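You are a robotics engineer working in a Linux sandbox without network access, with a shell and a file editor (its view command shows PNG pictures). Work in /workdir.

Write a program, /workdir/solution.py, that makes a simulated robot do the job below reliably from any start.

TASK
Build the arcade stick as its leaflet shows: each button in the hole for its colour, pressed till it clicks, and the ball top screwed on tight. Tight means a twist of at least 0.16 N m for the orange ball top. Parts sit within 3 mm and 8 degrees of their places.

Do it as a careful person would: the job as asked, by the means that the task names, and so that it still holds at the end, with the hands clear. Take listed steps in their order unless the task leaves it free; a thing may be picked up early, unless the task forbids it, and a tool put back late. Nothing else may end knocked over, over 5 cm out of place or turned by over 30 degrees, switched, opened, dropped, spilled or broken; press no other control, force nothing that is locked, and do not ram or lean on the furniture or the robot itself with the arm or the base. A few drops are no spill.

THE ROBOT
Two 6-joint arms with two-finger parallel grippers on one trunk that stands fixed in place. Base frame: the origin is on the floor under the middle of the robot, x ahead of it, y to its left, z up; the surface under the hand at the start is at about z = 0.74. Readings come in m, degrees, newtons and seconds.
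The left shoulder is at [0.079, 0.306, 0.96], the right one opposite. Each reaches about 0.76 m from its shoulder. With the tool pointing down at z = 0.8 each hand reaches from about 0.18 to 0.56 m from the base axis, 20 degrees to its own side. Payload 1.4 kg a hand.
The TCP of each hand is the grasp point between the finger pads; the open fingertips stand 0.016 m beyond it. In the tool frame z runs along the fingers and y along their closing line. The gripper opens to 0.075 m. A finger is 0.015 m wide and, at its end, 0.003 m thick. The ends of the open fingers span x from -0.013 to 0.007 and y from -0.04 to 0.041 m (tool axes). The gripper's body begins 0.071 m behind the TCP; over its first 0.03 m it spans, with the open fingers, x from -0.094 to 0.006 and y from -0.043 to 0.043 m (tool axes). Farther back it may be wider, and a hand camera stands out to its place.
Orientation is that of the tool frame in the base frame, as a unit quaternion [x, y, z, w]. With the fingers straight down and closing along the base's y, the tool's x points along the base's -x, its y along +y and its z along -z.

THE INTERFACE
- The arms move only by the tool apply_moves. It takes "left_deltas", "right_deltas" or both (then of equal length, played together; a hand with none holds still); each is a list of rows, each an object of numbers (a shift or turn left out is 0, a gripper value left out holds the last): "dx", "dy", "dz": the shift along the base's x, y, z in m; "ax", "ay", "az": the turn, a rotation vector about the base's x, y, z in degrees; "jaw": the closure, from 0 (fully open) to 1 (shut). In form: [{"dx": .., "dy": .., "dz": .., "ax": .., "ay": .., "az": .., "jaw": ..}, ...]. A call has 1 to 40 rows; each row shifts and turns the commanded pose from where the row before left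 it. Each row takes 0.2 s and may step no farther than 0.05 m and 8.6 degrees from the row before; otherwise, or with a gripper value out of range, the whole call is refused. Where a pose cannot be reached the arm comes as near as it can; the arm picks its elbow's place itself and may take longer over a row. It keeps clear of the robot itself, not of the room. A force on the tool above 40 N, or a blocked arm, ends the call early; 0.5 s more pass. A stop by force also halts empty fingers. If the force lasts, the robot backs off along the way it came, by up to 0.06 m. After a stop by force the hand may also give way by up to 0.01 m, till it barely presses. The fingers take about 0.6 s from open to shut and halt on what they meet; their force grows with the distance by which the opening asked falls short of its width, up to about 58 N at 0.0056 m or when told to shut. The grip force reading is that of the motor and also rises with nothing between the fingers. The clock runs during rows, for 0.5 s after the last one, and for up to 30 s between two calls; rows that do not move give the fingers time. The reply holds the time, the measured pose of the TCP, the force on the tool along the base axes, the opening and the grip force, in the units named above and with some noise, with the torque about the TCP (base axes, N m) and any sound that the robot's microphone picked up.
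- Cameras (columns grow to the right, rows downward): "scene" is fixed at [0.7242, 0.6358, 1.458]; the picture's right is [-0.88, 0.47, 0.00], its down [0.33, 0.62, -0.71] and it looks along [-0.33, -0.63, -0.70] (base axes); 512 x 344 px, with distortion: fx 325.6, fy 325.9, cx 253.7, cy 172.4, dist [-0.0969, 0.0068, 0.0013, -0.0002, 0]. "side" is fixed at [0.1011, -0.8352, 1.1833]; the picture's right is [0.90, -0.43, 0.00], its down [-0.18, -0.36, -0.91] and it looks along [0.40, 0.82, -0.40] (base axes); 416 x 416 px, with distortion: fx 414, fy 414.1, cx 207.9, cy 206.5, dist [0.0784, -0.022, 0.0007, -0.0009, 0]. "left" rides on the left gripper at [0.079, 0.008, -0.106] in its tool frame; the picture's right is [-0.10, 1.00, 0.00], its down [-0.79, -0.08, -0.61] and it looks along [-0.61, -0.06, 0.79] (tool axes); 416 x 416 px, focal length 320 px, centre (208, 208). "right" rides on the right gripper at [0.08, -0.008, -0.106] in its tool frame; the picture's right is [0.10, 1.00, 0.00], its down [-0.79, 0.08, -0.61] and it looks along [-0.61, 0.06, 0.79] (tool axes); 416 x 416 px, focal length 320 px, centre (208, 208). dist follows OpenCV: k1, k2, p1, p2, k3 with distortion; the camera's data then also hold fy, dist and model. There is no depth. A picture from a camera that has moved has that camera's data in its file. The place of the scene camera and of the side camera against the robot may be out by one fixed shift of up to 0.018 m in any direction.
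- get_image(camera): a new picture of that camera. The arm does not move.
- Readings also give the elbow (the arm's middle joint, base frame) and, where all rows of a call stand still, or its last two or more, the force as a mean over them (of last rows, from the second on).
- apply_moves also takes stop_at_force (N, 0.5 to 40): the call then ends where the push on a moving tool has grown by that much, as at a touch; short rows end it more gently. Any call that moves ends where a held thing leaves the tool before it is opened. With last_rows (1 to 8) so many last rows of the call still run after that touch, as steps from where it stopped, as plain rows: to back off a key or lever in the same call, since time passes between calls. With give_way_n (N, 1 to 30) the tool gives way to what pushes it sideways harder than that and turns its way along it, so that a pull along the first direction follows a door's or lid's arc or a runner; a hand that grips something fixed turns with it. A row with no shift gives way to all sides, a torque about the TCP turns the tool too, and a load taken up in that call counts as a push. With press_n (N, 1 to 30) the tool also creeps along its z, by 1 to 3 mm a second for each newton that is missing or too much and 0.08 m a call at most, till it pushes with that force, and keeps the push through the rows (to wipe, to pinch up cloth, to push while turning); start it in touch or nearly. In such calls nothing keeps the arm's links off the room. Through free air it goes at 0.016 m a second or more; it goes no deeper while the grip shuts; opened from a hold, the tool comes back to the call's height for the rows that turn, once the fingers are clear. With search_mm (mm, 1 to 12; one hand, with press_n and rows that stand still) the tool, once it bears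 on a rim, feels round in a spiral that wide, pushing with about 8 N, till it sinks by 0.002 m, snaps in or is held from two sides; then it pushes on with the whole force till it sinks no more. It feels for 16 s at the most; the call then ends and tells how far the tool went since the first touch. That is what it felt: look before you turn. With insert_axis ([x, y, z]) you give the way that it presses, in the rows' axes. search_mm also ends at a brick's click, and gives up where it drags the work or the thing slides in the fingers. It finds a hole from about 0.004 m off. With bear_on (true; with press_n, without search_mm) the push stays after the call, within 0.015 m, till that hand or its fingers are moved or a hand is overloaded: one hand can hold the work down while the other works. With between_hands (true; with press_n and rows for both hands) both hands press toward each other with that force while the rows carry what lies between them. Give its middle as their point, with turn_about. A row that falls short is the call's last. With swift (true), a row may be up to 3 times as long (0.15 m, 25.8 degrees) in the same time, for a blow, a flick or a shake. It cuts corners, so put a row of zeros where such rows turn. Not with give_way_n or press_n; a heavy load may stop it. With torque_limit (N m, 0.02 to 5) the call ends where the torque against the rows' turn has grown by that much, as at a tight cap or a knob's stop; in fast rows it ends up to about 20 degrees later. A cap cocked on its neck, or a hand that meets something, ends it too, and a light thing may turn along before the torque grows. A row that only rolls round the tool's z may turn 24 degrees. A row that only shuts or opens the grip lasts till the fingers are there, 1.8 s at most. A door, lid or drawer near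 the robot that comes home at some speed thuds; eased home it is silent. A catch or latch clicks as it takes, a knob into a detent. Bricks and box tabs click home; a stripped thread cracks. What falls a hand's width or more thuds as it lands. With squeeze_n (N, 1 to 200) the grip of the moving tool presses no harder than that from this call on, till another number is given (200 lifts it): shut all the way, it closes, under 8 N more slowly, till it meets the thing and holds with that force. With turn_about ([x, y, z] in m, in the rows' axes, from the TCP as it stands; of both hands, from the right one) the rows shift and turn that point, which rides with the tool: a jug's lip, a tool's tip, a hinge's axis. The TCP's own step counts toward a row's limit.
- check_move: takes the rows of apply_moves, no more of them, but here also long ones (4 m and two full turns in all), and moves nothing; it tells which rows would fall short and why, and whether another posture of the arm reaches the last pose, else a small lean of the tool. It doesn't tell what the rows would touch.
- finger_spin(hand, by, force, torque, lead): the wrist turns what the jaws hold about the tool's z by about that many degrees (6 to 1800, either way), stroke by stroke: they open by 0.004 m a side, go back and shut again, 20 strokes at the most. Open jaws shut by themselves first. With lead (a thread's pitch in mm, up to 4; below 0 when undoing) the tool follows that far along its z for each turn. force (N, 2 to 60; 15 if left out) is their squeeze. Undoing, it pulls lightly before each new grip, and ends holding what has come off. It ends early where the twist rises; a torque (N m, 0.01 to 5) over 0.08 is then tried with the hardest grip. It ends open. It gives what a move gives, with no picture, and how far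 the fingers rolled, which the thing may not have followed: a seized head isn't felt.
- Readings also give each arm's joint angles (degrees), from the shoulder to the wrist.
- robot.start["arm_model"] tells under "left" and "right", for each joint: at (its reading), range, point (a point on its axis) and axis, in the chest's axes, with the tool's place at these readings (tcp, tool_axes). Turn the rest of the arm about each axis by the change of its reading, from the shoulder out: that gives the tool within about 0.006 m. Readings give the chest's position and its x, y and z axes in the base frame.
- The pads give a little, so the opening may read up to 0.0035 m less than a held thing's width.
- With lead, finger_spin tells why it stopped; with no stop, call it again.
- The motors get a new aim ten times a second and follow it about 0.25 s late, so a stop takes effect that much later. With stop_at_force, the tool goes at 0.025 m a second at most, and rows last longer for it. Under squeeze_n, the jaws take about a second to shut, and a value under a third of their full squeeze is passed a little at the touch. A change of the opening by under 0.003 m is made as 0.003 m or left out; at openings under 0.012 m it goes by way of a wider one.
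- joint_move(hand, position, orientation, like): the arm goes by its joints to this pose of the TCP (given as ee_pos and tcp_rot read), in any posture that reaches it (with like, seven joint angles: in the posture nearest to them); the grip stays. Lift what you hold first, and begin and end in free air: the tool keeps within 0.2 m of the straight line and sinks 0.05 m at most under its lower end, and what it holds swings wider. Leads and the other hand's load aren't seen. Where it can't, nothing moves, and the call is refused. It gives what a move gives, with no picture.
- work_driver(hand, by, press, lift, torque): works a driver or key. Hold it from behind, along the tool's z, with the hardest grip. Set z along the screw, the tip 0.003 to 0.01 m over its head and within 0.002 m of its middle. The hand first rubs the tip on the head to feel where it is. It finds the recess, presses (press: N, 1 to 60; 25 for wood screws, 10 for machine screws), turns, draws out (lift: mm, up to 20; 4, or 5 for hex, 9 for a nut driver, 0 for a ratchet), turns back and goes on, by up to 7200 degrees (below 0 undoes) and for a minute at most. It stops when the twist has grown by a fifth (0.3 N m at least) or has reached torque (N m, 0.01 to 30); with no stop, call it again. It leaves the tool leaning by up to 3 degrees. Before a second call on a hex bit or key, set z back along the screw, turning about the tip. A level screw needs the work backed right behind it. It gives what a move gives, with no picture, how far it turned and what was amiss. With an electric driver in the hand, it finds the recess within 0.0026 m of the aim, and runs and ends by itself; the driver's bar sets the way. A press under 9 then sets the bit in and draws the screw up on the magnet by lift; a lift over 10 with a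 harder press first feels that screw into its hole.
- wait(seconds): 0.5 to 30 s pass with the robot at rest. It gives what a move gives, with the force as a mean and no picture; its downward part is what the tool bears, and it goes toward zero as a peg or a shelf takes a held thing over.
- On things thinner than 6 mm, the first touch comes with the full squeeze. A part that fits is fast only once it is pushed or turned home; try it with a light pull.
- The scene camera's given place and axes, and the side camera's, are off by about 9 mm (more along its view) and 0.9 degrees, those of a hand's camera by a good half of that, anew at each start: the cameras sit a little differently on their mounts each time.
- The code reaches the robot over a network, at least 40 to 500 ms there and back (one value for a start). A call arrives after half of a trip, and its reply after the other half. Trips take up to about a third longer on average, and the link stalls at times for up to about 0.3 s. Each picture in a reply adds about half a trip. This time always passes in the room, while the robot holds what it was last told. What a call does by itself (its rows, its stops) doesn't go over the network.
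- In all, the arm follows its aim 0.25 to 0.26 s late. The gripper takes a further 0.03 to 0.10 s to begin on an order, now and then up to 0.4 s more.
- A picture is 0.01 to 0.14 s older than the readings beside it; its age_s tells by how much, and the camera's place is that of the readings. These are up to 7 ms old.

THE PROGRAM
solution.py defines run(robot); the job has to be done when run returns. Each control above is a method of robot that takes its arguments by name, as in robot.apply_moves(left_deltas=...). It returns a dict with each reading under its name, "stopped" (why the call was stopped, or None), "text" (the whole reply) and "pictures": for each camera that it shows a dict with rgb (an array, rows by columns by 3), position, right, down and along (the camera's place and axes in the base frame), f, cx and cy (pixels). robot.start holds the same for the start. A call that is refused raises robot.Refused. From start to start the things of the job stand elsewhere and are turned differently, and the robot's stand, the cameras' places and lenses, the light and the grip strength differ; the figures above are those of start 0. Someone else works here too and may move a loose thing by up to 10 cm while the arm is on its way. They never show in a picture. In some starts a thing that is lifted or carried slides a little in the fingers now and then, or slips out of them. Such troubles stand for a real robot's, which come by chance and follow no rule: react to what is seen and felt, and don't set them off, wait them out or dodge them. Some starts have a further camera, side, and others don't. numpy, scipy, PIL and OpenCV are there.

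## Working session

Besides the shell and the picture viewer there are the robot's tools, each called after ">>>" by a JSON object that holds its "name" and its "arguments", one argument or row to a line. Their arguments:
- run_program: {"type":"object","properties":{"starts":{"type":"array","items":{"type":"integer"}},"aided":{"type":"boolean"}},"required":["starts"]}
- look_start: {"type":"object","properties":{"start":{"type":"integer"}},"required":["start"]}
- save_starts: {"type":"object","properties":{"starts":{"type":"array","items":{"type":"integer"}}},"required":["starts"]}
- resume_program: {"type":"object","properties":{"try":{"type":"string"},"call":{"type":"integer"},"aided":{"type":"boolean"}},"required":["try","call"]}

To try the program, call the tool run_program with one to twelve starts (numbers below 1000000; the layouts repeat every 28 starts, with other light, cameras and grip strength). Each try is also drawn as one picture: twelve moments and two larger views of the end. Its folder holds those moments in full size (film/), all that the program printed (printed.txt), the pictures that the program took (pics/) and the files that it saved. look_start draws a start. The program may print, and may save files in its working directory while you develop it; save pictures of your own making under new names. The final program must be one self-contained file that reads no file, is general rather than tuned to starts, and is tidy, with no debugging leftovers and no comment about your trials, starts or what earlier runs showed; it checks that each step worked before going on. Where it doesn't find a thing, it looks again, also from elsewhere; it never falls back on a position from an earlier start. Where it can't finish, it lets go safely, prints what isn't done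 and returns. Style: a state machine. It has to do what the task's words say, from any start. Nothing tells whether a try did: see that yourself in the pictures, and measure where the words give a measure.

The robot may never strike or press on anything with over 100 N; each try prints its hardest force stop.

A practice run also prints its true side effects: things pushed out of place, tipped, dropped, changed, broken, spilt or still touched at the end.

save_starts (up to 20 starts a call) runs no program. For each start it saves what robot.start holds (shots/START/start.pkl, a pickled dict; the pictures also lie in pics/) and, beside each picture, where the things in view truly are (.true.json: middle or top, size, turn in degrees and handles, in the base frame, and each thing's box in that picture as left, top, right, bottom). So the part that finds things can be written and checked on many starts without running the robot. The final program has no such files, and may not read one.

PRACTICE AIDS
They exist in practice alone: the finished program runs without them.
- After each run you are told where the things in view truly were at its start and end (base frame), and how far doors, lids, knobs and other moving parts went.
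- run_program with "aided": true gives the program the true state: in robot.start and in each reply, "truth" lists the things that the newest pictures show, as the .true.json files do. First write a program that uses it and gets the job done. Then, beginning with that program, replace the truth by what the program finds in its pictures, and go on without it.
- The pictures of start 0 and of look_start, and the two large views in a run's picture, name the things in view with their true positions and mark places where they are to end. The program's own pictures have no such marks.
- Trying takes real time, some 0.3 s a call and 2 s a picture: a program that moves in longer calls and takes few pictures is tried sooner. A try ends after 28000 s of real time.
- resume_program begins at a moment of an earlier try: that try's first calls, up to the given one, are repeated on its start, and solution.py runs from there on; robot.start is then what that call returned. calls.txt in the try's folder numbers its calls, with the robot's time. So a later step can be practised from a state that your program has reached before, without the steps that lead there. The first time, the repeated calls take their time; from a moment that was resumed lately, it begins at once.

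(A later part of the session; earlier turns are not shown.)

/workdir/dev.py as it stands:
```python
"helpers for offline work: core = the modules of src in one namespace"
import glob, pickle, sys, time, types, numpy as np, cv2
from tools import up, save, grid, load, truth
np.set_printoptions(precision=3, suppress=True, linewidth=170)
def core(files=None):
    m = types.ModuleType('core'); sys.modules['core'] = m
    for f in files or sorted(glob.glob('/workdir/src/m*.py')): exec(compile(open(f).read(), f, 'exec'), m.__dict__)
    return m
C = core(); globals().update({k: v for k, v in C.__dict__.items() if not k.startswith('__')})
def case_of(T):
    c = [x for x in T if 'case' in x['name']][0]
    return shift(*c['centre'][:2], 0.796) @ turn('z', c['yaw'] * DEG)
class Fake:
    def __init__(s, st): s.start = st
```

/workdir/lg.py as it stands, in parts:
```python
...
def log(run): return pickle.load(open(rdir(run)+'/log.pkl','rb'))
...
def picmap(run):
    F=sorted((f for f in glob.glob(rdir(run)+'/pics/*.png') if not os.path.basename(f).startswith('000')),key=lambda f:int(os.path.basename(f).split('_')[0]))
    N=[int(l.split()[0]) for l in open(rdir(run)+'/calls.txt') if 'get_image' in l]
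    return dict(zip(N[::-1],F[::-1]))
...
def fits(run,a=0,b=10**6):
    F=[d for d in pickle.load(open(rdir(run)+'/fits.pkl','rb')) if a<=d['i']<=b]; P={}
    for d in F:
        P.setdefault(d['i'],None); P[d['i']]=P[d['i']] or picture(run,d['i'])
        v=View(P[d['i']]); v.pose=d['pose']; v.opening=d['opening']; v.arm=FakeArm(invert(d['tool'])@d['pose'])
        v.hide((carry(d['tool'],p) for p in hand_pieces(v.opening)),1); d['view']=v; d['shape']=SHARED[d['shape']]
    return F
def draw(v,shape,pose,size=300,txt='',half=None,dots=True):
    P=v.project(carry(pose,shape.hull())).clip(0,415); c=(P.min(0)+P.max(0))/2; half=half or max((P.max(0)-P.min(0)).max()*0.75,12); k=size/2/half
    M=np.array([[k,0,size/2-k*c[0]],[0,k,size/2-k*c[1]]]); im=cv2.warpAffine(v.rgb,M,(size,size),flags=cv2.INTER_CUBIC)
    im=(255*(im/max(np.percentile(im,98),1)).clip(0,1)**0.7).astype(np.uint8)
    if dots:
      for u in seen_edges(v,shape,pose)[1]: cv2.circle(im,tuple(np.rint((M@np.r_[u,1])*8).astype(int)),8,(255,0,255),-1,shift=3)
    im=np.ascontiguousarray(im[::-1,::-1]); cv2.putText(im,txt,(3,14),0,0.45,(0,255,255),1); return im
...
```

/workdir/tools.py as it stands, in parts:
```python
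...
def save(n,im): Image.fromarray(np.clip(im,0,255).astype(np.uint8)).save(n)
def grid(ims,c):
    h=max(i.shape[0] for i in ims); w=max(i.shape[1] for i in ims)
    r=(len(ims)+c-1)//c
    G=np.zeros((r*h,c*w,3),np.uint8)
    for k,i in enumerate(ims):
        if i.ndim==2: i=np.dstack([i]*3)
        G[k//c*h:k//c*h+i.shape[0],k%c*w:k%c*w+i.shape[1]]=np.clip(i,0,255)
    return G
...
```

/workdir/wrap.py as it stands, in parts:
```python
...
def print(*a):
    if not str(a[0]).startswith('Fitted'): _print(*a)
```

>>> {"name": "run_program", "arguments": {
  "starts": [84,93,77,78,80,81,97,91,83,101,88,102],
  "aided": true
}}

```text
start 84: the program ran to its end; ended at 1291 s after 557 calls; force stops 0; side effects: none; picture: runs/038_start84/film.png
truly, at the start (base frame, m): grey arcade stick case middle [0.509, -0.104, 0.789], turned -93.0 degrees; black shaft cover middle [0.661, 0.073, 0.755], turned -107.0 degrees; white dust washer middle [0.583, 0.175, 0.755], turned -90.0 degrees; wooden palm rest middle [0.439, 0.281, 0.748], turned -1.0 degrees; red arcade button middle [0.356, -0.301, 0.756], turned 46.0 degrees; yellow arcade button middle [0.593, 0.372, 0.756], turned -7.0 degrees; green arcade button middle [0.417, -0.379, 0.756], turned -136.0 degrees; blue arcade button middle [0.417, -0.476, 0.756], turned 83.0 degrees; green arcade button middle [0.295, 0.099, 0.756], turned -25.0 degrees; blue arcade button middle [0.604, -0.377, 0.756], turned -157.0 degrees; red arcade button middle [0.512, -0.377, 0.756], turned -20.0 degrees; yellow arcade button middle [0.398, 0.125, 0.756], turned -175.0 degrees; small white arcade button middle [0.344, -0.201, 0.756], turned 179.0 degrees; small purple arcade button middle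 [0.748, 0.136, 0.756], turned -99.0 degrees; orange ball top middle [0.664, 0.144, 0.756], turned -2.0 degrees; black pickup middle [0.43, -0.54, 0.757], turned -90.0 degrees
truly, at the end (base frame, m): grey arcade stick case middle [0.509, -0.104, 0.789], turned -93.0 degrees; black shaft cover middle [0.528, -0.01, 0.811], turned -108.0 degrees; white dust washer middle [0.528, -0.011, 0.797], turned -57.0 degrees; wooden palm rest middle [0.435, -0.1, 0.804], turned -93.0 degrees; red arcade button middle [0.531, -0.1, 0.791], turned -38.0 degrees; yellow arcade button middle [0.487, -0.221, 0.791], turned -77.0 degrees; green arcade button middle [0.539, -0.183, 0.791], turned 161.0 degrees; blue arcade button middle [0.499, -0.14, 0.791], turned 47.0 degrees; green arcade button middle [0.489, -0.098, 0.791], turned -124.0 degrees; blue arcade button middle [0.528, -0.223, 0.791], turned -121.0 degrees; red arcade button middle [0.497, -0.181, 0.791], turned 34.0 degrees; yellow arcade button middle [0.541, -0.142, 0.791], turned -171.0 degrees; small white arcade button middle [0.592, 0.017, 0.791], turned -148.0 degrees; small purple arcade button middle [0.589, -0.048, 0.791], turned -127.0 degrees; orange ball top middle [0.529, -0.01, 0.845], turned -20.0 degrees; black pickup middle [0.43, -0.54, 0.757], turned -90.0 degrees
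The arcade stick is built.
calls 555 clock 1290 real 594 setbacks {} off: []; worst of the rest 1.5 [[-22.0], [-20.0], [-19.0]]

start 93: the program ran to its end; ended at 1475 s after 596 calls; force stops 0; side effects: none; picture: runs/038_start93/film.png
truly, at the start (base frame, m): grey arcade stick case middle [0.515, -0.08, 0.789], turned -90.0 degrees; black shaft cover middle [0.493, 0.109, 0.755], turned 47.0 degrees; white dust washer middle [0.638, 0.174, 0.755], turned -104.0 degrees; wooden palm rest middle [0.57, 0.357, 0.748], turned 170.0 degrees; red arcade button middle [0.303, -0.357, 0.756], turned -168.0 degrees; yellow arcade button middle [0.363, 0.137, 0.756], turned 125.0 degrees; green arcade button middle [0.772, -0.265, 0.756], turned -127.0 degrees; blue arcade button middle [0.687, -0.207, 0.756], turned 122.0 degrees; green arcade button middle [0.462, 0.164, 0.756], turned 80.0 degrees; blue arcade button middle [0.369, -0.09, 0.756], turned -107.0 degrees; red arcade button middle [0.538, -0.267, 0.756], turned -83.0 degrees; yellow arcade button middle [0.367, 0.01, 0.756], turned -99.0 degrees; small white arcade button middle [0.565, -0.355, 0.756], turned 153.0 degrees; small purple arcade button middle [0.313, -0.116, 0.756], turned 176.0 degrees; orange ball top middle [0.667, -0.013, 0.756], turned -91.0 degrees
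truly, at the end (base frame, m): grey arcade stick case middle [0.491, -0.081, 0.789], turned -81.0 degrees; white dust washer middle [0.491, 0.016, 0.797], turned -123.0 degrees; wooden palm rest middle [0.417, -0.092, 0.804], turned 99.0 degrees; red arcade button middle [0.495, -0.159, 0.791], turned 174.0 degrees; yellow arcade button middle [0.493, -0.2, 0.791], turned 110.0 degrees; green arcade button middle [0.536, -0.152, 0.791], turned -79.0 degrees; blue arcade button middle [0.534, -0.194, 0.791], turned 137.0 degrees; green arcade button middle [0.471, -0.079, 0.791], turned 65.0 degrees; blue arcade button middle [0.488, -0.118, 0.791], turned 81.0 degrees; red arcade button middle [0.512, -0.073, 0.791], turned 142.0 degrees; yellow arcade button middle [0.53, -0.112, 0.791], turned -43.0 degrees; small white arcade button middle [0.549, 0.054, 0.791], turned -151.0 degrees; small purple arcade button middle [0.558, -0.01, 0.791], turned 162.0 degrees; orange ball top middle [0.492, 0.015, 0.845], turned 176.0 degrees; black pickup middle [0.48, -0.54, 0.757], turned -90.0 degrees; silver pickup middle [0.48, -0.615, 0.757], turned -90.0 degrees
Setback: the white button has shifted too far in the fingers.
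The arcade stick is built.
calls 594 clock 1474 real 657 setbacks {0: 1} off: ['shaft cover 9000/0']; worst of the rest 1.7 [[177.0], [177.0], [176.0]]

start 77: the program ran to its end; ended at 1364 s after 601 calls; force stops 0; side effects: none; picture: runs/038_start77/film.png
truly, at the start (base frame, m): grey arcade stick case middle [0.365, 0.374, 0.789], turned -41.0 degrees; black shaft cover middle [0.314, 0.648, 0.755], turned -115.0 degrees; white dust washer middle [0.213, 0.618, 0.755], turned -21.0 degrees; wooden palm rest middle [0.168, 0.795, 0.748], turned 38.0 degrees; red arcade button middle [0.535, 0.258, 0.756], turned -37.0 degrees; yellow arcade button middle [0.158, 0.465, 0.756], turned -17.0 degrees; green arcade button middle [0.234, 0.234, 0.756], turned -64.0 degrees; blue arcade button middle [0.432, 0.117, 0.756], turned -94.0 degrees; green arcade button middle [-0.02, 0.569, 0.756], turned -46.0 degrees; blue arcade button middle [0.479, 0.474, 0.756], turned -63.0 degrees; red arcade button middle [0.599, 0.296, 0.756], turned -5.0 degrees; yellow arcade button middle [0.181, 0.309, 0.756], turned 46.0 degrees; small white arcade button middle [0.519, 0.077, 0.756], turned -131.0 degrees; small purple arcade button middle [0.419, 0.56, 0.756], turned 179.0 degrees; orange ball top middle [0.292, 0.552, 0.757], turned 124.0 degrees; lever parts board middle [0.203, 0.592, 0.747], turned -21.0 degrees
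truly, at the end (base frame, m): grey arcade stick case middle [0.379, 0.377, 0.789], turned -46.0 degrees; black shaft cover middle [0.324, 0.456, 0.811], turned -136.0 degrees; white dust washer middle [0.323, 0.456, 0.797], turned 17.0 degrees; wooden palm rest middle [0.325, 0.326, 0.804], turned -46.0 degrees; red arcade button middle [0.391, 0.396, 0.791], turned -80.0 degrees; yellow arcade button middle [0.449, 0.281, 0.791], turned 133.0 degrees; green arcade button middle [0.457, 0.345, 0.791], turned 1.0 degrees; blue arcade button middle [0.398, 0.346, 0.791], turned -58.0 degrees; green arcade button middle [0.361, 0.367, 0.791], turned -140.0 degrees; blue arcade button middle [0.479, 0.31, 0.791], turned -92.0 degrees; red arcade button middle [0.426, 0.316, 0.791], turned -2.0 degrees; yellow arcade button middle [0.428, 0.375, 0.791], turned 20.0 degrees; small white arcade button middle [0.347, 0.521, 0.791], turned -173.0 degrees; small purple arcade button middle [0.392, 0.474, 0.791], turned 169.0 degrees; orange ball top middle [0.324, 0.456, 0.845], turned -158.0 degrees; lever parts board middle [0.203, 0.592, 0.747], turned -21.0 degrees
Setback: the left arm falls short.
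Setback: the left arm falls short.
The arcade stick is built.
calls 599 clock 1363 real 651 setbacks {3: 2} off: []; worst of the rest 1.0 [[-158.0], [-157.0], [-158.0]]

start 78: the program ran to its end; ended at 902 s after 383 calls; force stops 0; side effects: none; picture: runs/038_start78/film.png
truly, at the start (base frame, m): grey arcade stick case middle [0.431, -0.095, 0.789], turned 168.0 degrees; black shaft cover middle [0.536, 0.124, 0.755], turned 136.0 degrees; white dust washer middle [0.658, 0.168, 0.755], turned -90.0 degrees; wooden palm rest middle [0.54, 0.283, 0.748], turned -5.0 degrees; red arcade button middle [0.599, -0.319, 0.756], turned 115.0 degrees; yellow arcade button middle [0.411, 0.2, 0.756], turned 0.0 degrees; green arcade button middle [0.571, -0.419, 0.756], turned 141.0 degrees; blue arcade button middle [0.472, -0.401, 0.756], turned 105.0 degrees; green arcade button middle [0.401, 0.074, 0.756], turned -11.0 degrees; blue arcade button middle [0.44, -0.332, 0.756], turned -156.0 degrees; red arcade button middle [0.664, -0.152, 0.756], turned -119.0 degrees; yellow arcade button middle [0.562, 0.371, 0.756], turned -74.0 degrees; small white arcade button middle [0.53, -0.29, 0.756], turned 110.0 degrees; small purple arcade button middle [0.383, 0.274, 0.756], turned 46.0 degrees; orange ball top middle [0.669, -0.018, 0.756], turned -2.0 degrees; black pickup middle [0.48, -0.54, 0.757], turned -90.0 degrees
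truly, at the end (base frame, m): grey arcade stick case middle [0.431, -0.095, 0.789], turned 168.0 degrees; black shaft cover middle [0.536, 0.124, 0.755], turned 136.0 degrees; white dust washer middle [0.658, 0.168, 0.755], turned -90.0 degrees; wooden palm rest middle [0.54, 0.283, 0.748], turned -5.0 degrees; red arcade button middle [0.599, -0.319, 0.756], turned 115.0 degrees; yellow arcade button middle [0.389, -0.121, 0.791], turned -36.0 degrees; green arcade button middle [0.571, -0.419, 0.756], turned 141.0 degrees; blue arcade button middle [0.472, -0.401, 0.756], turned 105.0 degrees; green arcade button middle [0.351, -0.116, 0.806], turned 123.0 degrees; blue arcade button middle [0.44, -0.332, 0.756], turned -156.0 degrees; red arcade button middle [0.432, -0.117, 0.791], turned -122.0 degrees; yellow arcade button middle [0.562, 0.371, 0.756], turned -74.0 degrees; small white arcade button middle [0.538, -0.196, 0.791], turned -167.0 degrees; small purple arcade button middle [0.474, -0.182, 0.791], turned -34.0 degrees; orange ball top middle [0.669, -0.018, 0.756], turned -2.0 degrees; black pickup middle [0.48, -0.54, 0.757], turned -90.0 degrees
Setback: the purple button is not where it was seen.
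Setback: the green button has shifted too far in the fingers.
Setback: the green button has not clicked.
Setback: the green button has not clicked.
Setback: the green button has not clicked.
Setback: the green button has not clicked.
Setback: the green button has not clicked.
Setback: the green button has not clicked.
Setback: the green button has not clicked.
Setback: the green button has not clicked.
Setback: the green button has not clicked.
Not done: green button, blue button, green button, blue button, red button, yellow button, shaft cover, dust washer, ball top, palm rest.
calls 381 clock 902 real 393 setbacks {1: 1, 4: 10} off: ['green button 15/39', 'blue button 272/0', 'green button 98/39', 'blue button 258/0', 'red button 88/0', 'yellow button 96/0', 'shaft cover 260/0', 'dust washer 330/0', 'ball top 205/0', 'palm rest 325/0']; worst of the rest 1.0 []

start 80: the program ran to its end; ended at 1309 s after 576 calls; force stops 0; side effects: none; picture: runs/038_start80/film.png
truly, at the start (base frame, m): grey arcade stick case middle [0.512, -0.124, 0.789], turned -93.0 degrees; black shaft cover middle [0.518, 0.265, 0.755], turned -85.0 degrees; white dust washer middle [0.633, 0.125, 0.755], turned -90.0 degrees; wooden palm rest middle [0.308, 0.196, 0.748], turned 142.0 degrees; red arcade button middle [0.674, -0.174, 0.756], turned -40.0 degrees; yellow arcade button middle [0.363, 0.004, 0.756], turned -47.0 degrees; green arcade button middle [0.25, -0.28, 0.756], turned -135.0 degrees; blue arcade button middle [0.561, -0.388, 0.756], turned -127.0 degrees; green arcade button middle [0.664, 0.234, 0.756], turned -90.0 degrees; blue arcade button middle [0.423, -0.442, 0.756], turned 173.0 degrees; red arcade button middle [0.359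, -0.33, 0.756], turned 17.0 degrees; yellow arcade button middle [0.713, 0.095, 0.756], turned -149.0 degrees; small white arcade button middle [0.426, -0.371, 0.756], turned -147.0 degrees; small purple arcade button middle [0.662, -0.02, 0.756], turned 99.0 degrees; orange ball top middle [0.485, 0.146, 0.756], turned -37.0 degrees; black pickup middle [0.48, -0.59, 0.757], turned -90.0 degrees
truly, at the end (base frame, m): grey arcade stick case middle [0.491, -0.149, 0.789], turned -85.0 degrees; black shaft cover middle [0.497, -0.052, 0.811], turned -120.0 degrees; white dust washer middle [0.497, -0.052, 0.797], turned -127.0 degrees; wooden palm rest middle [0.417, -0.154, 0.804], turned 95.0 degrees; red arcade button middle [0.512, -0.142, 0.791], turned -32.0 degrees; yellow arcade button middle [0.527, -0.182, 0.791], turned 127.0 degrees; green arcade button middle [0.531, -0.223, 0.791], turned 109.0 degrees; blue arcade button middle [0.526, -0.264, 0.791], turned -69.0 degrees; green arcade button middle [0.47, -0.145, 0.791], turned -129.0 degrees; blue arcade button middle [0.486, -0.185, 0.791], turned 175.0 degrees; red arcade button middle [0.489, -0.226, 0.791], turned 26.0 degrees; yellow arcade button middle [0.484, -0.268, 0.791], turned 168.0 degrees; small white arcade button middle [0.557, -0.018, 0.791], turned -96.0 degrees; small purple arcade button middle [0.562, -0.083, 0.791], turned 92.0 degrees; orange ball top middle [0.498, -0.053, 0.845], turned -54.0 degrees; black pickup middle [0.48, -0.59, 0.757], turned -90.0 degrees
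The arcade stick is built.
calls 574 clock 1309 real 593 setbacks {} off: []; worst of the rest 1.6 [[-55.0], [-54.0], [-54.0]]

start 81: the program ran to its end; ended at 1688 s after 678 calls; force stops 0; side effects: none; picture: runs/038_start81/film.png
truly, at the start (base frame, m): grey arcade stick case middle [0.501, -0.023, 0.789], turned -92.0 degrees; black shaft cover middle [0.56, 0.187, 0.755], turned -111.0 degrees; white dust washer middle [0.677, 0.223, 0.755], turned -98.0 degrees; wooden palm rest middle [0.39, 0.383, 0.748], turned 95.0 degrees; red arcade button middle [0.681, -0.218, 0.756], turned 4.0 degrees; yellow arcade button middle [0.464, 0.365, 0.756], turned -42.0 degrees; green arcade button middle [0.541, -0.256, 0.756], turned -46.0 degrees; blue arcade button middle [0.687, -0.123, 0.756], turned 12.0 degrees; green arcade button middle [0.324, -0.05, 0.756], turned -84.0 degrees; blue arcade button middle [0.317, -0.18, 0.756], turned 173.0 degrees; red arcade button middle [0.414, -0.269, 0.756], turned 4.0 degrees; yellow arcade button middle [0.351, 0.17, 0.756], turned 47.0 degrees; small white arcade button middle [0.532, -0.373, 0.756], turned 164.0 degrees; small purple arcade button middle [0.55, 0.273, 0.756], turned -124.0 degrees; orange ball top middle [0.666, -0.015, 0.756], turned 51.0 degrees; black pickup middle [0.48, -0.49, 0.757], turned -90.0 degrees
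truly, at the end (base frame, m): grey arcade stick case middle [0.486, -0.025, 0.789], turned -87.0 degrees; black shaft cover middle [0.496, 0.07, 0.811], turned -121.0 degrees; white dust washer middle [0.495, 0.071, 0.797], turned -116.0 degrees; wooden palm rest middle [0.39, 0.383, 0.748], turned 95.0 degrees; red arcade button middle [0.508, -0.019, 0.791], turned 27.0 degrees; yellow arcade button middle [0.476, -0.144, 0.791], turned -93.0 degrees; green arcade button middle [0.524, -0.1, 0.791], turned -89.0 degrees; blue arcade button middle [0.518, -0.142, 0.791], turned -3.0 degrees; green arcade button middle [0.466, -0.021, 0.791], turned -94.0 degrees; blue arcade button middle [0.48, -0.062, 0.791], turned 109.0 degrees; red arcade button middle [0.482, -0.103, 0.791], turned 49.0 degrees; yellow arcade button middle [0.522, -0.059, 0.791], turned 49.0 degrees; small white arcade button middle [0.556, 0.104, 0.791], turned -149.0 degrees; small purple arcade button middle [0.56, 0.039, 0.791], turned -143.0 degrees; orange ball top middle [0.62, 0.005, 0.756], turned 50.0 degrees; black pickup middle [0.48, -0.49, 0.757], turned -90.0 degrees
Setback: the blue button is not in its seat.
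Setback: the ball top is not where it was seen.
Setback: the ball top is out of reach.
Setback: the ball top is out of reach.
Setback: the ball top is out of reach.
Setback: the ball top is out of reach.
Setback: the ball top is not where it was seen.
Setback: the ball top is out of reach.
Setback: the ball top is not where it was seen.
Setback: the ball top is out of reach.
Setback: the ball top is out of reach.
Not done: ball top, palm rest.
calls 676 clock 1688 real 661 setbacks {5: 1, 12: 10} off: ['ball top 166/0', 'palm rest 416/0']; worst of the rest 1.1 []

start 97: the program ran to its end; ended at 1484 s after 628 calls; force stops 0; side effects: none; picture: runs/038_start97/film.png
truly, at the start (base frame, m): grey arcade stick case middle [0.472, -0.093, 0.789], turned 4.0 degrees; black shaft cover middle [0.729, 0.115, 0.755], turned -16.0 degrees; white dust washer middle [0.633, 0.125, 0.755], turned -90.0 degrees; wooden palm rest middle [0.4, 0.278, 0.748], turned -30.0 degrees; red arcade button middle [0.539, -0.372, 0.756], turned 5.0 degrees; yellow arcade button middle [0.313, 0.086, 0.756], turned 127.0 degrees; green arcade button middle [0.313, -0.297, 0.756], turned 116.0 degrees; blue arcade button middle [0.628, -0.362, 0.756], turned 119.0 degrees; green arcade button middle [0.679, -0.193, 0.756], turned -56.0 degrees; blue arcade button middle [0.379, -0.258, 0.756], turned 56.0 degrees; red arcade button middle [0.387, -0.481, 0.756], turned -31.0 degrees; yellow arcade button middle [0.673, 0.003, 0.756], turned 164.0 degrees; small white arcade button middle [0.308, -0.362, 0.756], turned -108.0 degrees; small purple arcade button middle [0.425, 0.058, 0.756], turned 36.0 degrees; orange ball top middle [0.733, 0.195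, 0.756], turned 14.0 degrees; black pickup middle [0.48, -0.59, 0.757], turned -90.0 degrees
truly, at the end (base frame, m): grey arcade stick case middle [0.472, -0.093, 0.789], turned 4.0 degrees; white dust washer middle [0.376, -0.083, 0.797], turned -140.0 degrees; wooden palm rest middle [0.477, -0.166, 0.804], turned 4.0 degrees; red arcade button middle [0.466, -0.071, 0.791], turned 20.0 degrees; yellow arcade button middle [0.591, -0.101, 0.791], turned 113.0 degrees; green arcade button middle [0.468, -0.113, 0.791], turned -150.0 degrees; blue arcade button middle [0.508, -0.098, 0.791], turned 168.0 degrees; green arcade button middle [0.547, -0.054, 0.791], turned -37.0 degrees; blue arcade button middle [0.588, -0.059, 0.791], turned 74.0 degrees; red arcade button middle [0.549, -0.096, 0.791], turned 135.0 degrees; yellow arcade button middle [0.506, -0.056, 0.791], turned 149.0 degrees; small white arcade button middle [0.342, -0.024, 0.791], turned -48.0 degrees; small purple arcade button middle [0.407, -0.02, 0.791], turned 49.0 degrees; orange ball top middle [0.376, -0.084, 0.845], turned -56.0 degrees; black pickup middle [0.48, -0.59, 0.757], turned -90.0 degrees; silver pickup middle [0.48, -0.665, 0.757], turned -90.0 degrees
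Setback: the green button has shifted too far in the fingers.
Setback: the palm rest is not where it was seen.
The arcade stick is built.
calls 626 clock 1484 real 644 setbacks {6: 1, 13: 1} off: ['shaft cover 9000/0']; worst of the rest 1.7 [[-57.0], [-56.0], [-56.0]]

start 91: the program ran to its end; ended at 1638 s after 603 calls; force stops 0; side effects: none; picture: runs/038_start91/film.png
truly, at the start (base frame, m): grey arcade stick case middle [0.465, -0.03, 0.789], turned -90.0 degrees; black shaft cover middle [0.579, 0.318, 0.747], turned -166.0 degrees; white dust washer middle [0.616, 0.241, 0.755], turned -81.0 degrees; wooden palm rest middle [0.282, 0.257, 0.748], turned -86.0 degrees; red arcade button middle [0.307, -0.122, 0.756], turned 150.0 degrees; yellow arcade button middle [0.295, 0.08, 0.756], turned -13.0 degrees; green arcade button middle [0.572, -0.258, 0.756], turned -62.0 degrees; blue arcade button middle [0.362, -0.346, 0.756], turned -136.0 degrees; green arcade button middle [0.505, 0.358, 0.756], turned -104.0 degrees; blue arcade button middle [0.632, -0.164, 0.756], turned 131.0 degrees; red arcade button middle [0.48, -0.36, 0.756], turned 30.0 degrees; yellow arcade button middle [0.427, 0.403, 0.756], turned -173.0 degrees; small white arcade button middle [0.394, -0.26, 0.756], turned 23.0 degrees; small purple arcade button middle [0.637, -0.092, 0.756], turned -64.0 degrees; orange ball top middle [0.61, -0.008, 0.756], turned -3.0 degrees; lever parts board middle [0.588, 0.237, 0.747], turned -81.0 degrees
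truly, at the end (base frame, m): grey arcade stick case middle [0.465, -0.03, 0.789], turned -90.0 degrees; black shaft cover middle [0.48, 0.066, 0.811], turned 65.0 degrees; white dust washer middle [0.48, 0.067, 0.797], turned 54.0 degrees; wooden palm rest middle [0.391, -0.029, 0.804], turned -90.0 degrees; red arcade button middle [0.487, -0.025, 0.791], turned 144.0 degrees; yellow arcade button middle [0.499, -0.066, 0.791], turned 50.0 degrees; green arcade button middle [0.499, -0.107, 0.791], turned 36.0 degrees; blue arcade button middle [0.457, -0.066, 0.791], turned -159.0 degrees; green arcade button middle [0.445, -0.025, 0.791], turned 40.0 degrees; blue arcade button middle [0.491, -0.148, 0.791], turned 140.0 degrees; red arcade button middle [0.457, -0.107, 0.791], turned -3.0 degrees; yellow arcade button middle [0.449, -0.148, 0.791], turned 120.0 degrees; small white arcade button middle [0.542, 0.095, 0.791], turned 53.0 degrees; small purple arcade button middle [0.542, 0.03, 0.791], turned -68.0 degrees; orange ball top middle [0.48, 0.065, 0.845], turned -17.0 degrees; black pickup middle [0.43, -0.49, 0.757], turned -90.0 degrees
Setback: the green button cannot be made out in the fingers.
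Setback: the green button has shifted too far in the fingers.
Setback: the left arm stopped in row 33 (left hand): the held thing left the tool; the commanded pose is now the measured one.
The arcade stick is built.
calls 601 clock 1637 real 673 setbacks {4: 2, 6: 1} off: []; worst of the rest 2.0 [[-18.0], [-16.0], [-17.0]]

start 83: the program ran to its end; ended at 1367 s after 576 calls; force stops 0; side effects: none; picture: runs/038_start83/film.png
truly, at the start (base frame, m): grey arcade stick case middle [0.529, -0.187, 0.789], turned 86.0 degrees; black shaft cover middle [0.389, 0.081, 0.755], turned 125.0 degrees; white dust washer middle [0.61, 0.089, 0.755], turned -87.0 degrees; wooden palm rest middle [0.48, 0.277, 0.748], turned 172.0 degrees; red arcade button middle [0.259, -0.35, 0.756], turned -15.0 degrees; yellow arcade button middle [0.263, 0.066, 0.756], turned 171.0 degrees; green arcade button middle [0.671, -0.418, 0.756], turned -58.0 degrees; blue arcade button middle [0.334, -0.234, 0.756], turned -176.0 degrees; green arcade button middle [0.32, 0.078, 0.756], turned 110.0 degrees; blue arcade button middle [0.473, -0.446, 0.756], turned -152.0 degrees; red arcade button middle [0.329, -0.163, 0.756], turned 161.0 degrees; yellow arcade button middle [0.297, 0.144, 0.756], turned 173.0 degrees; small white arcade button middle [0.392, -0.411, 0.756], turned -116.0 degrees; small purple arcade button middle [0.379, -0.107, 0.756], turned -38.0 degrees; orange ball top middle [0.376, -0.003, 0.756], turned -118.0 degrees; lever parts board middle [0.582, 0.087, 0.747], turned -87.0 degrees
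truly, at the end (base frame, m): grey arcade stick case middle [0.511, -0.195, 0.789], turned 80.0 degrees; black shaft cover middle [0.48, -0.286, 0.811], turned 155.0 degrees; white dust washer middle [0.479, -0.286, 0.797], turned -88.0 degrees; wooden palm rest middle [0.584, -0.208, 0.804], turned -100.0 degrees; red arcade button middle [0.532, -0.121, 0.791], turned 119.0 degrees; yellow arcade button middle [0.484, -0.154, 0.791], turned -171.0 degrees; green arcade button middle [0.53, -0.203, 0.791], turned -40.0 degrees; blue arcade button middle [0.506, -0.074, 0.791], turned 95.0 degrees; green arcade button middle [0.491, -0.113, 0.791], turned 132.0 degrees; blue arcade button middle [0.525, -0.161, 0.791], turned -168.0 degrees; red arcade button middle [0.489, -0.196, 0.791], turned 131.0 degrees; yellow arcade button middle [0.547, -0.082, 0.791], turned 130.0 degrees; small white arcade button middle [0.414, -0.305, 0.791], turned -108.0 degrees; small purple arcade button middle [0.425, -0.241, 0.791], turned -117.0 degrees; orange ball top middle [0.48, -0.286, 0.845], turned -163.0 degrees; black pickup middle [0.43, -0.59, 0.757], turned -90.0 degrees
The arcade stick is built.
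calls 574 clock 1366 real 640 setbacks {} off: []; worst of the rest 0.8 [[-163.0], [-164.0], [-163.0]]

start 101: the program ran to its end; ended at 1310 s after 544 calls; force stops 0; side effects: none; picture: runs/038_start101/film.png
truly, at the start (base frame, m): grey arcade stick case middle [0.44, -0.019, 0.789], turned -90.0 degrees; black shaft cover middle [0.452, 0.19, 0.755], turned -113.0 degrees; white dust washer middle [0.573, 0.21, 0.755], turned -90.0 degrees; wooden palm rest middle [0.589, 0.412, 0.748], turned 111.0 degrees; red arcade button middle [0.652, -0.11, 0.756], turned -116.0 degrees; yellow arcade button middle [0.242, 0.228, 0.756], turned 116.0 degrees; green arcade button middle [0.327, -0.285, 0.756], turned 23.0 degrees; blue arcade button middle [0.496, -0.252, 0.756], turned -27.0 degrees; green arcade button middle [0.251, 0.051, 0.756], turned -87.0 degrees; blue arcade button middle [0.585, -0.309, 0.756], turned 149.0 degrees; red arcade button middle [0.299, -0.202, 0.756], turned -21.0 degrees; yellow arcade button middle [0.398, 0.281, 0.756], turned -81.0 degrees; small white arcade button middle [0.385, -0.351, 0.756], turned -77.0 degrees; small purple arcade button middle [0.597, 0.065, 0.756], turned -141.0 degrees; orange ball top middle [0.66, -0.004, 0.756], turned 125.0 degrees; black pickup middle [0.43, -0.49, 0.757], turned -90.0 degrees
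truly, at the end (base frame, m): grey arcade stick case middle [0.44, -0.019, 0.789], turned -90.0 degrees; black shaft cover middle [0.455, 0.076, 0.811], turned -127.0 degrees; white dust washer middle [0.455, 0.076, 0.797], turned 83.0 degrees; wooden palm rest middle [0.365, -0.019, 0.804], turned -90.0 degrees; red arcade button middle [0.462, -0.014, 0.791], turned -113.0 degrees; yellow arcade button middle [0.424, -0.137, 0.791], turned 62.0 degrees; green arcade button middle [0.474, -0.096, 0.791], turned 86.0 degrees; blue arcade button middle [0.466, -0.137, 0.791], turned 0.0 degrees; green arcade button middle [0.42, -0.014, 0.791], turned -144.0 degrees; blue arcade button middle [0.432, -0.055, 0.791], turned -124.0 degrees; red arcade button middle [0.432, -0.096, 0.791], turned 48.0 degrees; yellow arcade button middle [0.474, -0.055, 0.791], turned -115.0 degrees; small white arcade button middle [0.517, 0.106, 0.791], turned -26.0 degrees; small purple arcade button middle [0.517, 0.041, 0.791], turned -146.0 degrees; orange ball top middle [0.455, 0.076, 0.845], turned 134.0 degrees; black pickup middle [0.43, -0.49, 0.757], turned -90.0 degrees
The arcade stick is built.
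calls 542 clock 1309 real 558 setbacks {} off: []; worst of the rest 1.1 [[135.0], [134.0], [134.0]]

start 88: the program ran to its end; ended at 1068 s after 426 calls; force stops 0; side effects: none; picture: runs/038_start88/film.png
truly, at the start (base frame, m): grey arcade stick case middle [0.368, -0.118, 0.789], turned 33.0 degrees; black shaft cover middle [0.446, 0.185, 0.755], turned -31.0 degrees; white dust washer middle [0.583, 0.175, 0.755], turned -90.0 degrees; wooden palm rest middle [0.316, 0.346, 0.748], turned 3.0 degrees; red arcade button middle [0.624, -0.3, 0.756], turned 53.0 degrees; yellow arcade button middle [0.649, 0.146, 0.756], turned 172.0 degrees; green arcade button middle [0.521, -0.363, 0.756], turned -68.0 degrees; blue arcade button middle [0.303, -0.376, 0.756], turned 128.0 degrees; green arcade button middle [0.505, 0.318, 0.756], turned -54.0 degrees; blue arcade button middle [0.427, -0.353, 0.756], turned 79.0 degrees; red arcade button middle [0.633, -0.152, 0.756], turned 35.0 degrees; yellow arcade button middle [0.433, 0.121, 0.756], turned -143.0 degrees; small white arcade button middle [0.369, -0.319, 0.756], turned -41.0 degrees; small purple arcade button middle [0.371, 0.085, 0.756], turned 139.0 degrees; orange ball top middle [0.185, 0.117, 0.756], turned 81.0 degrees; black pickup middle [0.43, -0.54, 0.757], turned -90.0 degrees
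truly, at the end (base frame, m): grey arcade stick case middle [0.368, -0.118, 0.789], turned 33.0 degrees; black shaft cover middle [0.446, 0.185, 0.755], turned -31.0 degrees; white dust washer middle [0.583, 0.175, 0.755], turned -90.0 degrees; wooden palm rest middle [0.316, 0.346, 0.748], turned 3.0 degrees; red arcade button middle [0.624, -0.3, 0.756], turned 53.0 degrees; yellow arcade button middle [0.649, 0.146, 0.756], turned 172.0 degrees; green arcade button middle [0.414, -0.048, 0.791], turned -20.0 degrees; blue arcade button middle [0.406, -0.108, 0.806], turned -54.0 degrees; green arcade button middle [0.374, -0.138, 0.791], turned -110.0 degrees; blue arcade button middle [0.453, -0.033, 0.791], turned 70.0 degrees; red arcade button middle [0.352, -0.103, 0.791], turned 59.0 degrees; yellow arcade button middle [0.38, -0.07, 0.791], turned -67.0 degrees; small white arcade button middle [0.221, -0.121, 0.791], turned 19.0 degrees; small purple arcade button middle [0.276, -0.086, 0.791], turned 75.0 degrees; orange ball top middle [0.185, 0.117, 0.756], turned 81.0 degrees; black pickup middle [0.43, -0.54, 0.757], turned -90.0 degrees
Setback: the blue button is not where it was seen.
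Setback: the blue button has not clicked.
Setback: the blue button has not clicked.
Setback: the blue button has not clicked.
Setback: the blue button has not clicked.
Setback: the blue button has not clicked.
Setback: the blue button has not clicked.
Setback: the blue button has not clicked.
Setback: the blue button has not clicked.
Setback: the blue button has not clicked.
Not done: blue button, red button, yellow button, shaft cover, dust washer, ball top, palm rest.
calls 424 clock 1067 real 458 setbacks {7: 10} off: ['blue button 15/37', 'red button 87/0', 'yellow button 96/0', 'shaft cover 384/0', 'dust washer 451/0', 'ball top 303/0', 'palm rest 537/0']; worst of the rest 1.2 []

start 102: the program ran to its end; ended at 1184 s after 527 calls; force stops 0; side effects: none; picture: runs/038_start102/film.png
truly, at the start (base frame, m): grey arcade stick case middle [0.368, 0.06, 0.789], turned 169.0 degrees; black shaft cover middle [0.664, 0.17, 0.755], turned -9.0 degrees; white dust washer middle [0.659, 0.338, 0.755], turned -92.0 degrees; wooden palm rest middle [0.43, 0.453, 0.748], turned -177.0 degrees; red arcade button middle [0.649, -0.194, 0.756], turned 28.0 degrees; yellow arcade button middle [0.195, 0.244, 0.756], turned 122.0 degrees; green arcade button middle [0.647, -0.114, 0.756], turned -53.0 degrees; blue arcade button middle [0.444, -0.221, 0.756], turned -118.0 degrees; green arcade button middle [0.483, 0.359, 0.756], turned 4.0 degrees; blue arcade button middle [0.52, 0.237, 0.756], turned -47.0 degrees; red arcade button middle [0.62, -0.041, 0.756], turned -165.0 degrees; yellow arcade button middle [0.592, 0.208, 0.756], turned 170.0 degrees; small white arcade button middle [0.342, -0.283, 0.756], turned 48.0 degrees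; small purple arcade button middle [0.512, 0.528, 0.756], turned -23.0 degrees; orange ball top middle [0.353, 0.278, 0.756], turned 46.0 degrees; black pickup middle [0.43, -0.39, 0.757], turned -90.0 degrees
truly, at the end (base frame, m): grey arcade stick case middle [0.368, 0.06, 0.789], turned 169.0 degrees; black shaft cover middle [0.458, 0.027, 0.811], turned -117.0 degrees; white dust washer middle [0.458, 0.027, 0.797], turned -125.0 degrees; wooden palm rest middle [0.383, 0.132, 0.804], turned 169.0 degrees; red arcade button middle [0.294, 0.082, 0.791], turned 62.0 degrees; yellow arcade button middle [0.327, 0.033, 0.791], turned 90.0 degrees; green arcade button middle [0.377, 0.078, 0.791], turned -22.0 degrees; blue arcade button middle [0.335, 0.074, 0.791], turned -76.0 degrees; green arcade button middle [0.286, 0.041, 0.791], turned -55.0 degrees; blue arcade button middle [0.248, 0.056, 0.791], turned -79.0 degrees; red arcade button middle [0.369, 0.037, 0.791], turned -143.0 degrees; yellow arcade button middle [0.256, 0.098, 0.791], turned 129.0 degrees; small white arcade button middle [0.477, -0.04, 0.791], turned 179.0 degrees; small purple arcade button middle [0.413, -0.027, 0.791], turned -93.0 degrees; orange ball top middle [0.459, 0.027, 0.845], turned -88.0 degrees; silver pickup middle [0.43, -0.465, 0.757], turned -90.0 degrees
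The arcade stick is built.
calls 525 clock 1183 real 545 setbacks {} off: []; worst of the rest 1.4 [[-87.0], [-88.0], [-88.0]]
```

```bash
cd /workdir; grep -v colour runs/038_start78/trace.txt | grep -B8 -A14 -m1 "shifted too far" | cut -c1-130; echo; grep -v colour runs/038_start88/trace.txt | grep -B18 -A4 -m1 "not clicked" | cut -c1-130
```

```text
213-213 plan 1s  left cost 4.8 lean 20 direct
213-223 pick 7s 0.58/0.7 0.62/0.3 0.54/1.0 
223-231 bring 6s 0.47/1.1 
231-232 inspect 1s 0.73/1.0 0.74/1.5 
232-236 press 2s  
236-236 choose 0s  === green button 
236-236 plan 2s  right cost 3.1 lean 0 direct
236-248 pick 8s 0.61/0.4 0.55/1.0 0.55/1.2 
248-251 bring 4s 0.31/1.9 0.36/7.0 SETBACK the green button has shifted too far in the fingers
251-252 recover 1s  
252-260 bring 7s 0.11/2.5 0.46/2.9 
260-263 inspect 3s 0.38/0.9 0.53/3.8 0.34/2.0 0.36/2.9 
263-269 press 5s  SETBACK the green button has not clicked
269-272 recover 1s  
272-276 reassess 3s  
276-277 search 1s 0.34/0.9 0.41/2.2 
277-283 press 6s  SETBACK the green button has not clicked
283-286 recover 1s  
286-288 reassess 1s  
288-289 search 1s 0.37/2.3 0.44/3.5 
289-295 press 5s  SETBACK the green button has not clicked
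295-298 recover 1s  
298-300 reassess 1s  

248-252 press 3s  
252-252 choose 0s  === green button 
252-252 plan 2s  left cost 5.3 lean 20 direct
252-263 pick 8s 0.68/0.8 0.64/1.0 0.62/1.0 
263-271 bring 7s 0.48/2.0 
271-272 inspect 0s 0.64/0.3 0.72/3.7 
272-276 press 2s  
276-276 choose 0s  === blue button 
276-276 plan 1s  right cost 2.6 lean 0 direct
276-280 pick 6s 0.19/2.3 SETBACK the blue button is not where it was seen
280-283 recover 1s  
283-285 reassess 1s  
285-294 search 11s 0.28/2.0 0.37/1.8 0.27/1.9 0.23/3.6 0.27/1.3 0.13/2.6 
294-294 choose 0s  === blue button 
294-294 plan 3s  right cost 3.3 lean 0 direct
294-304 pick 7s 0.76/1.0 0.73/1.0 0.68/0.5 
304-313 bring 11s 0.37/4.6 0.43/6.3 
313-314 inspect 1s 0.53/1.1 0.62/3.8 
314-320 press 6s  SETBACK the blue button has not clicked
320-323 recover 1s  
323-325 reassess 1s  
325-326 search 1s 0.43/0.7 0.43/1.7 
326-332 press 5s  SETBACK the blue button has not clicked
```

```bash
cd /workdir; python3 - <<'E'
from lg import *
ims=[]
for run,a,b in (('038_start78',236,263),('038_start88',294,314)):
    F=fits(run,a,b)
    seen=set()
    for i in sorted(i for i in picmap(run) if a<=i<=b):
        ds=[d for d in F if d['i']==i]
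        if not ds: continue
        d=ds[-1] if ds[-1]['state']!='inspect' else ds[0]
        ims.append(draw(d['view'],d['shape'],d['seen'],260,'%d %s s%.2f u%.1f'%(i,d['state'][:4],d['score'],d['surprise']),half=60))
    while len(ims)%7: ims.append(0*ims[0])
save('v/a.png',grid(ims,7))
for run,a,b,nm in (('038_start78',236,263,'green'),('038_start88',294,314,'blue')):
    L=log(run)
    for k in range(a,b):
        n,kw,r=L[k]
        t=[t for t in r.get('truth',[]) if nm in t['name'] and t['tilt']>0]
        print(k,n,kw.get('squeeze_n'),'w%.1f'%(1e3*r.get('right_gripper_width',0)),r.get('right_ee_pos'),r.get('right_wrist_force'),[(x['centre'],x['tilt']) for x in t] if n=='get_image' else '')
E
```

```text
236 apply_moves None w0.0 [0.1833, -0.517, 1.0042] [0.1, 0.8, 0.3] 
237 apply_moves None w0.0 [0.1832, -0.517, 1.0043] [0.3, -0.1, 0.7] 
238 apply_moves None w0.0 [0.1832, -0.517, 1.0043] [0.8, -0.5, -0.6] 
239 apply_moves None w46.1 [0.4809, -0.1111, 0.891] [-1.9, -0.9, -0.3] 
240 apply_moves None w46.1 [0.3969, 0.0829, 0.8302] [-2.3, -2.6, -1.0] 
241 get_image None w0.0 None None []
242 apply_moves None w46.1 [0.3968, 0.0808, 0.7952] [-0.1, 0.1, -0.2] 
243 get_image None w0.0 None None []
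244 apply_moves None w46.1 [0.3977, 0.0807, 0.7763] [0.3, 1.1, 0.1] 
245 get_image None w0.0 None None []
246 apply_moves None w46.1 [0.3966, 0.0803, 0.7754] [0.5, 1.4, -1.1] 
247 apply_moves 200 w31.4 [0.3968, 0.0805, 0.7766] [-0.4, -0.5, -0.6] 
248 apply_moves None w31.4 [0.3953, 0.0774, 0.8208] [-1.6, -1.5, -1.4] 
249 apply_moves None w31.4 [0.3436, -0.1074, 0.8513] [1.5, -0.1, -0.6] 
250 apply_moves None w31.4 [0.3431, -0.1081, 0.8434] [-1.1, -0.6, 0.1] 
251 get_image None w0.0 None None [([0.347, -0.113, 0.83], 1)]
252 apply_moves None w31.4 [0.342, -0.1087, 0.899] [0.2, -0.1, -0.1] 
253 apply_moves None w31.4 [0.3364, -0.09, 0.8552] [0.4, -0.9, 0.6] 
254 apply_moves None w31.4 [0.336, -0.0901, 0.8432] [-1.1, -2.0, -0.2] 
255 get_image None w0.0 None None [([0.345, -0.099, 0.835], 34)]
256 apply_moves None w31.4 [0.3359, -0.093, 0.8259] [2.1, 2.0, 2.5] 
257 apply_moves None w31.4 [0.3372, -0.0953, 0.8267] [1.7, 2.0, -0.6] 
258 apply_moves None w31.4 [0.3372, -0.0957, 0.8263] [-0.5, 0.1, -0.7] 
259 apply_moves None w46.4 [0.3368, -0.0954, 0.8265] [-0.5, 0.1, 0.9] 
260 apply_moves None w46.4 [0.3363, -0.0966, 0.8748] [-0.2, -1.0, -0.3] 
261 get_image None w0.0 None None [([0.353, -0.114, 0.805], 35)]
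262 apply_moves None w74.9 [0.3791, -0.1013, 0.8636] [1.4, 0.2, 0.4] 
294 get_image None w0.0 None None []
295 apply_moves None w46.7 [0.2538, -0.3114, 0.8351] [0.2, 0.4, 1.1] 
296 apply_moves None w46.7 [0.2521, -0.311, 0.8249] [-0.2, -0.6, 0.8] 
297 get_image None w0.0 None None []
298 apply_moves None w46.7 [0.2512, -0.3141, 0.7921] [-0.5, 0.6, 0.3] 
299 get_image None w0.0 None None []
300 apply_moves None w46.7 [0.2508, -0.315, 0.7743] [-0.7, -1.7, 0.4] 
301 get_image None w0.0 None None []
302 apply_moves None w46.7 [0.2509, -0.3148, 0.7744] [0.8, 0.5, -0.5] 
303 apply_moves 200 w31.7 [0.2508, -0.315, 0.7745] [-0.5, -0.3, 0.0] 
304 apply_moves None w31.7 [0.2505, -0.3145, 0.8235] [-0.1, -0.7, 0.3] 
305 apply_moves None w31.4 [0.3909, -0.1359, 0.9029] [1.2, 0.5, 0.2] 
306 apply_moves None w31.4 [0.4003, -0.0994, 0.8616] [0.8, 0.7, 0.2] 
307 apply_moves None w31.4 [0.3978, -0.0974, 0.8461] [0.4, 0.2, -0.2] 
308 get_image None w0.0 None None []
309 apply_moves None w31.4 [0.3975, -0.0848, 0.8347] [-0.5, -1.4, 1.6] 
310 apply_moves None w31.4 [0.3981, -0.0836, 0.8347] [0.3, 0.4, 4.8] 
311 apply_moves None w31.4 [0.3974, -0.0856, 0.8356] [-1.2, -1.2, 0.3] 
312 apply_moves None w46.4 [0.3985, -0.0845, 0.8352] [-0.1, -0.8, 0.0] 
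313 apply_moves None w46.4 [0.3988, -0.0853, 0.8822] [0.8, -1.0, -0.1] 
```

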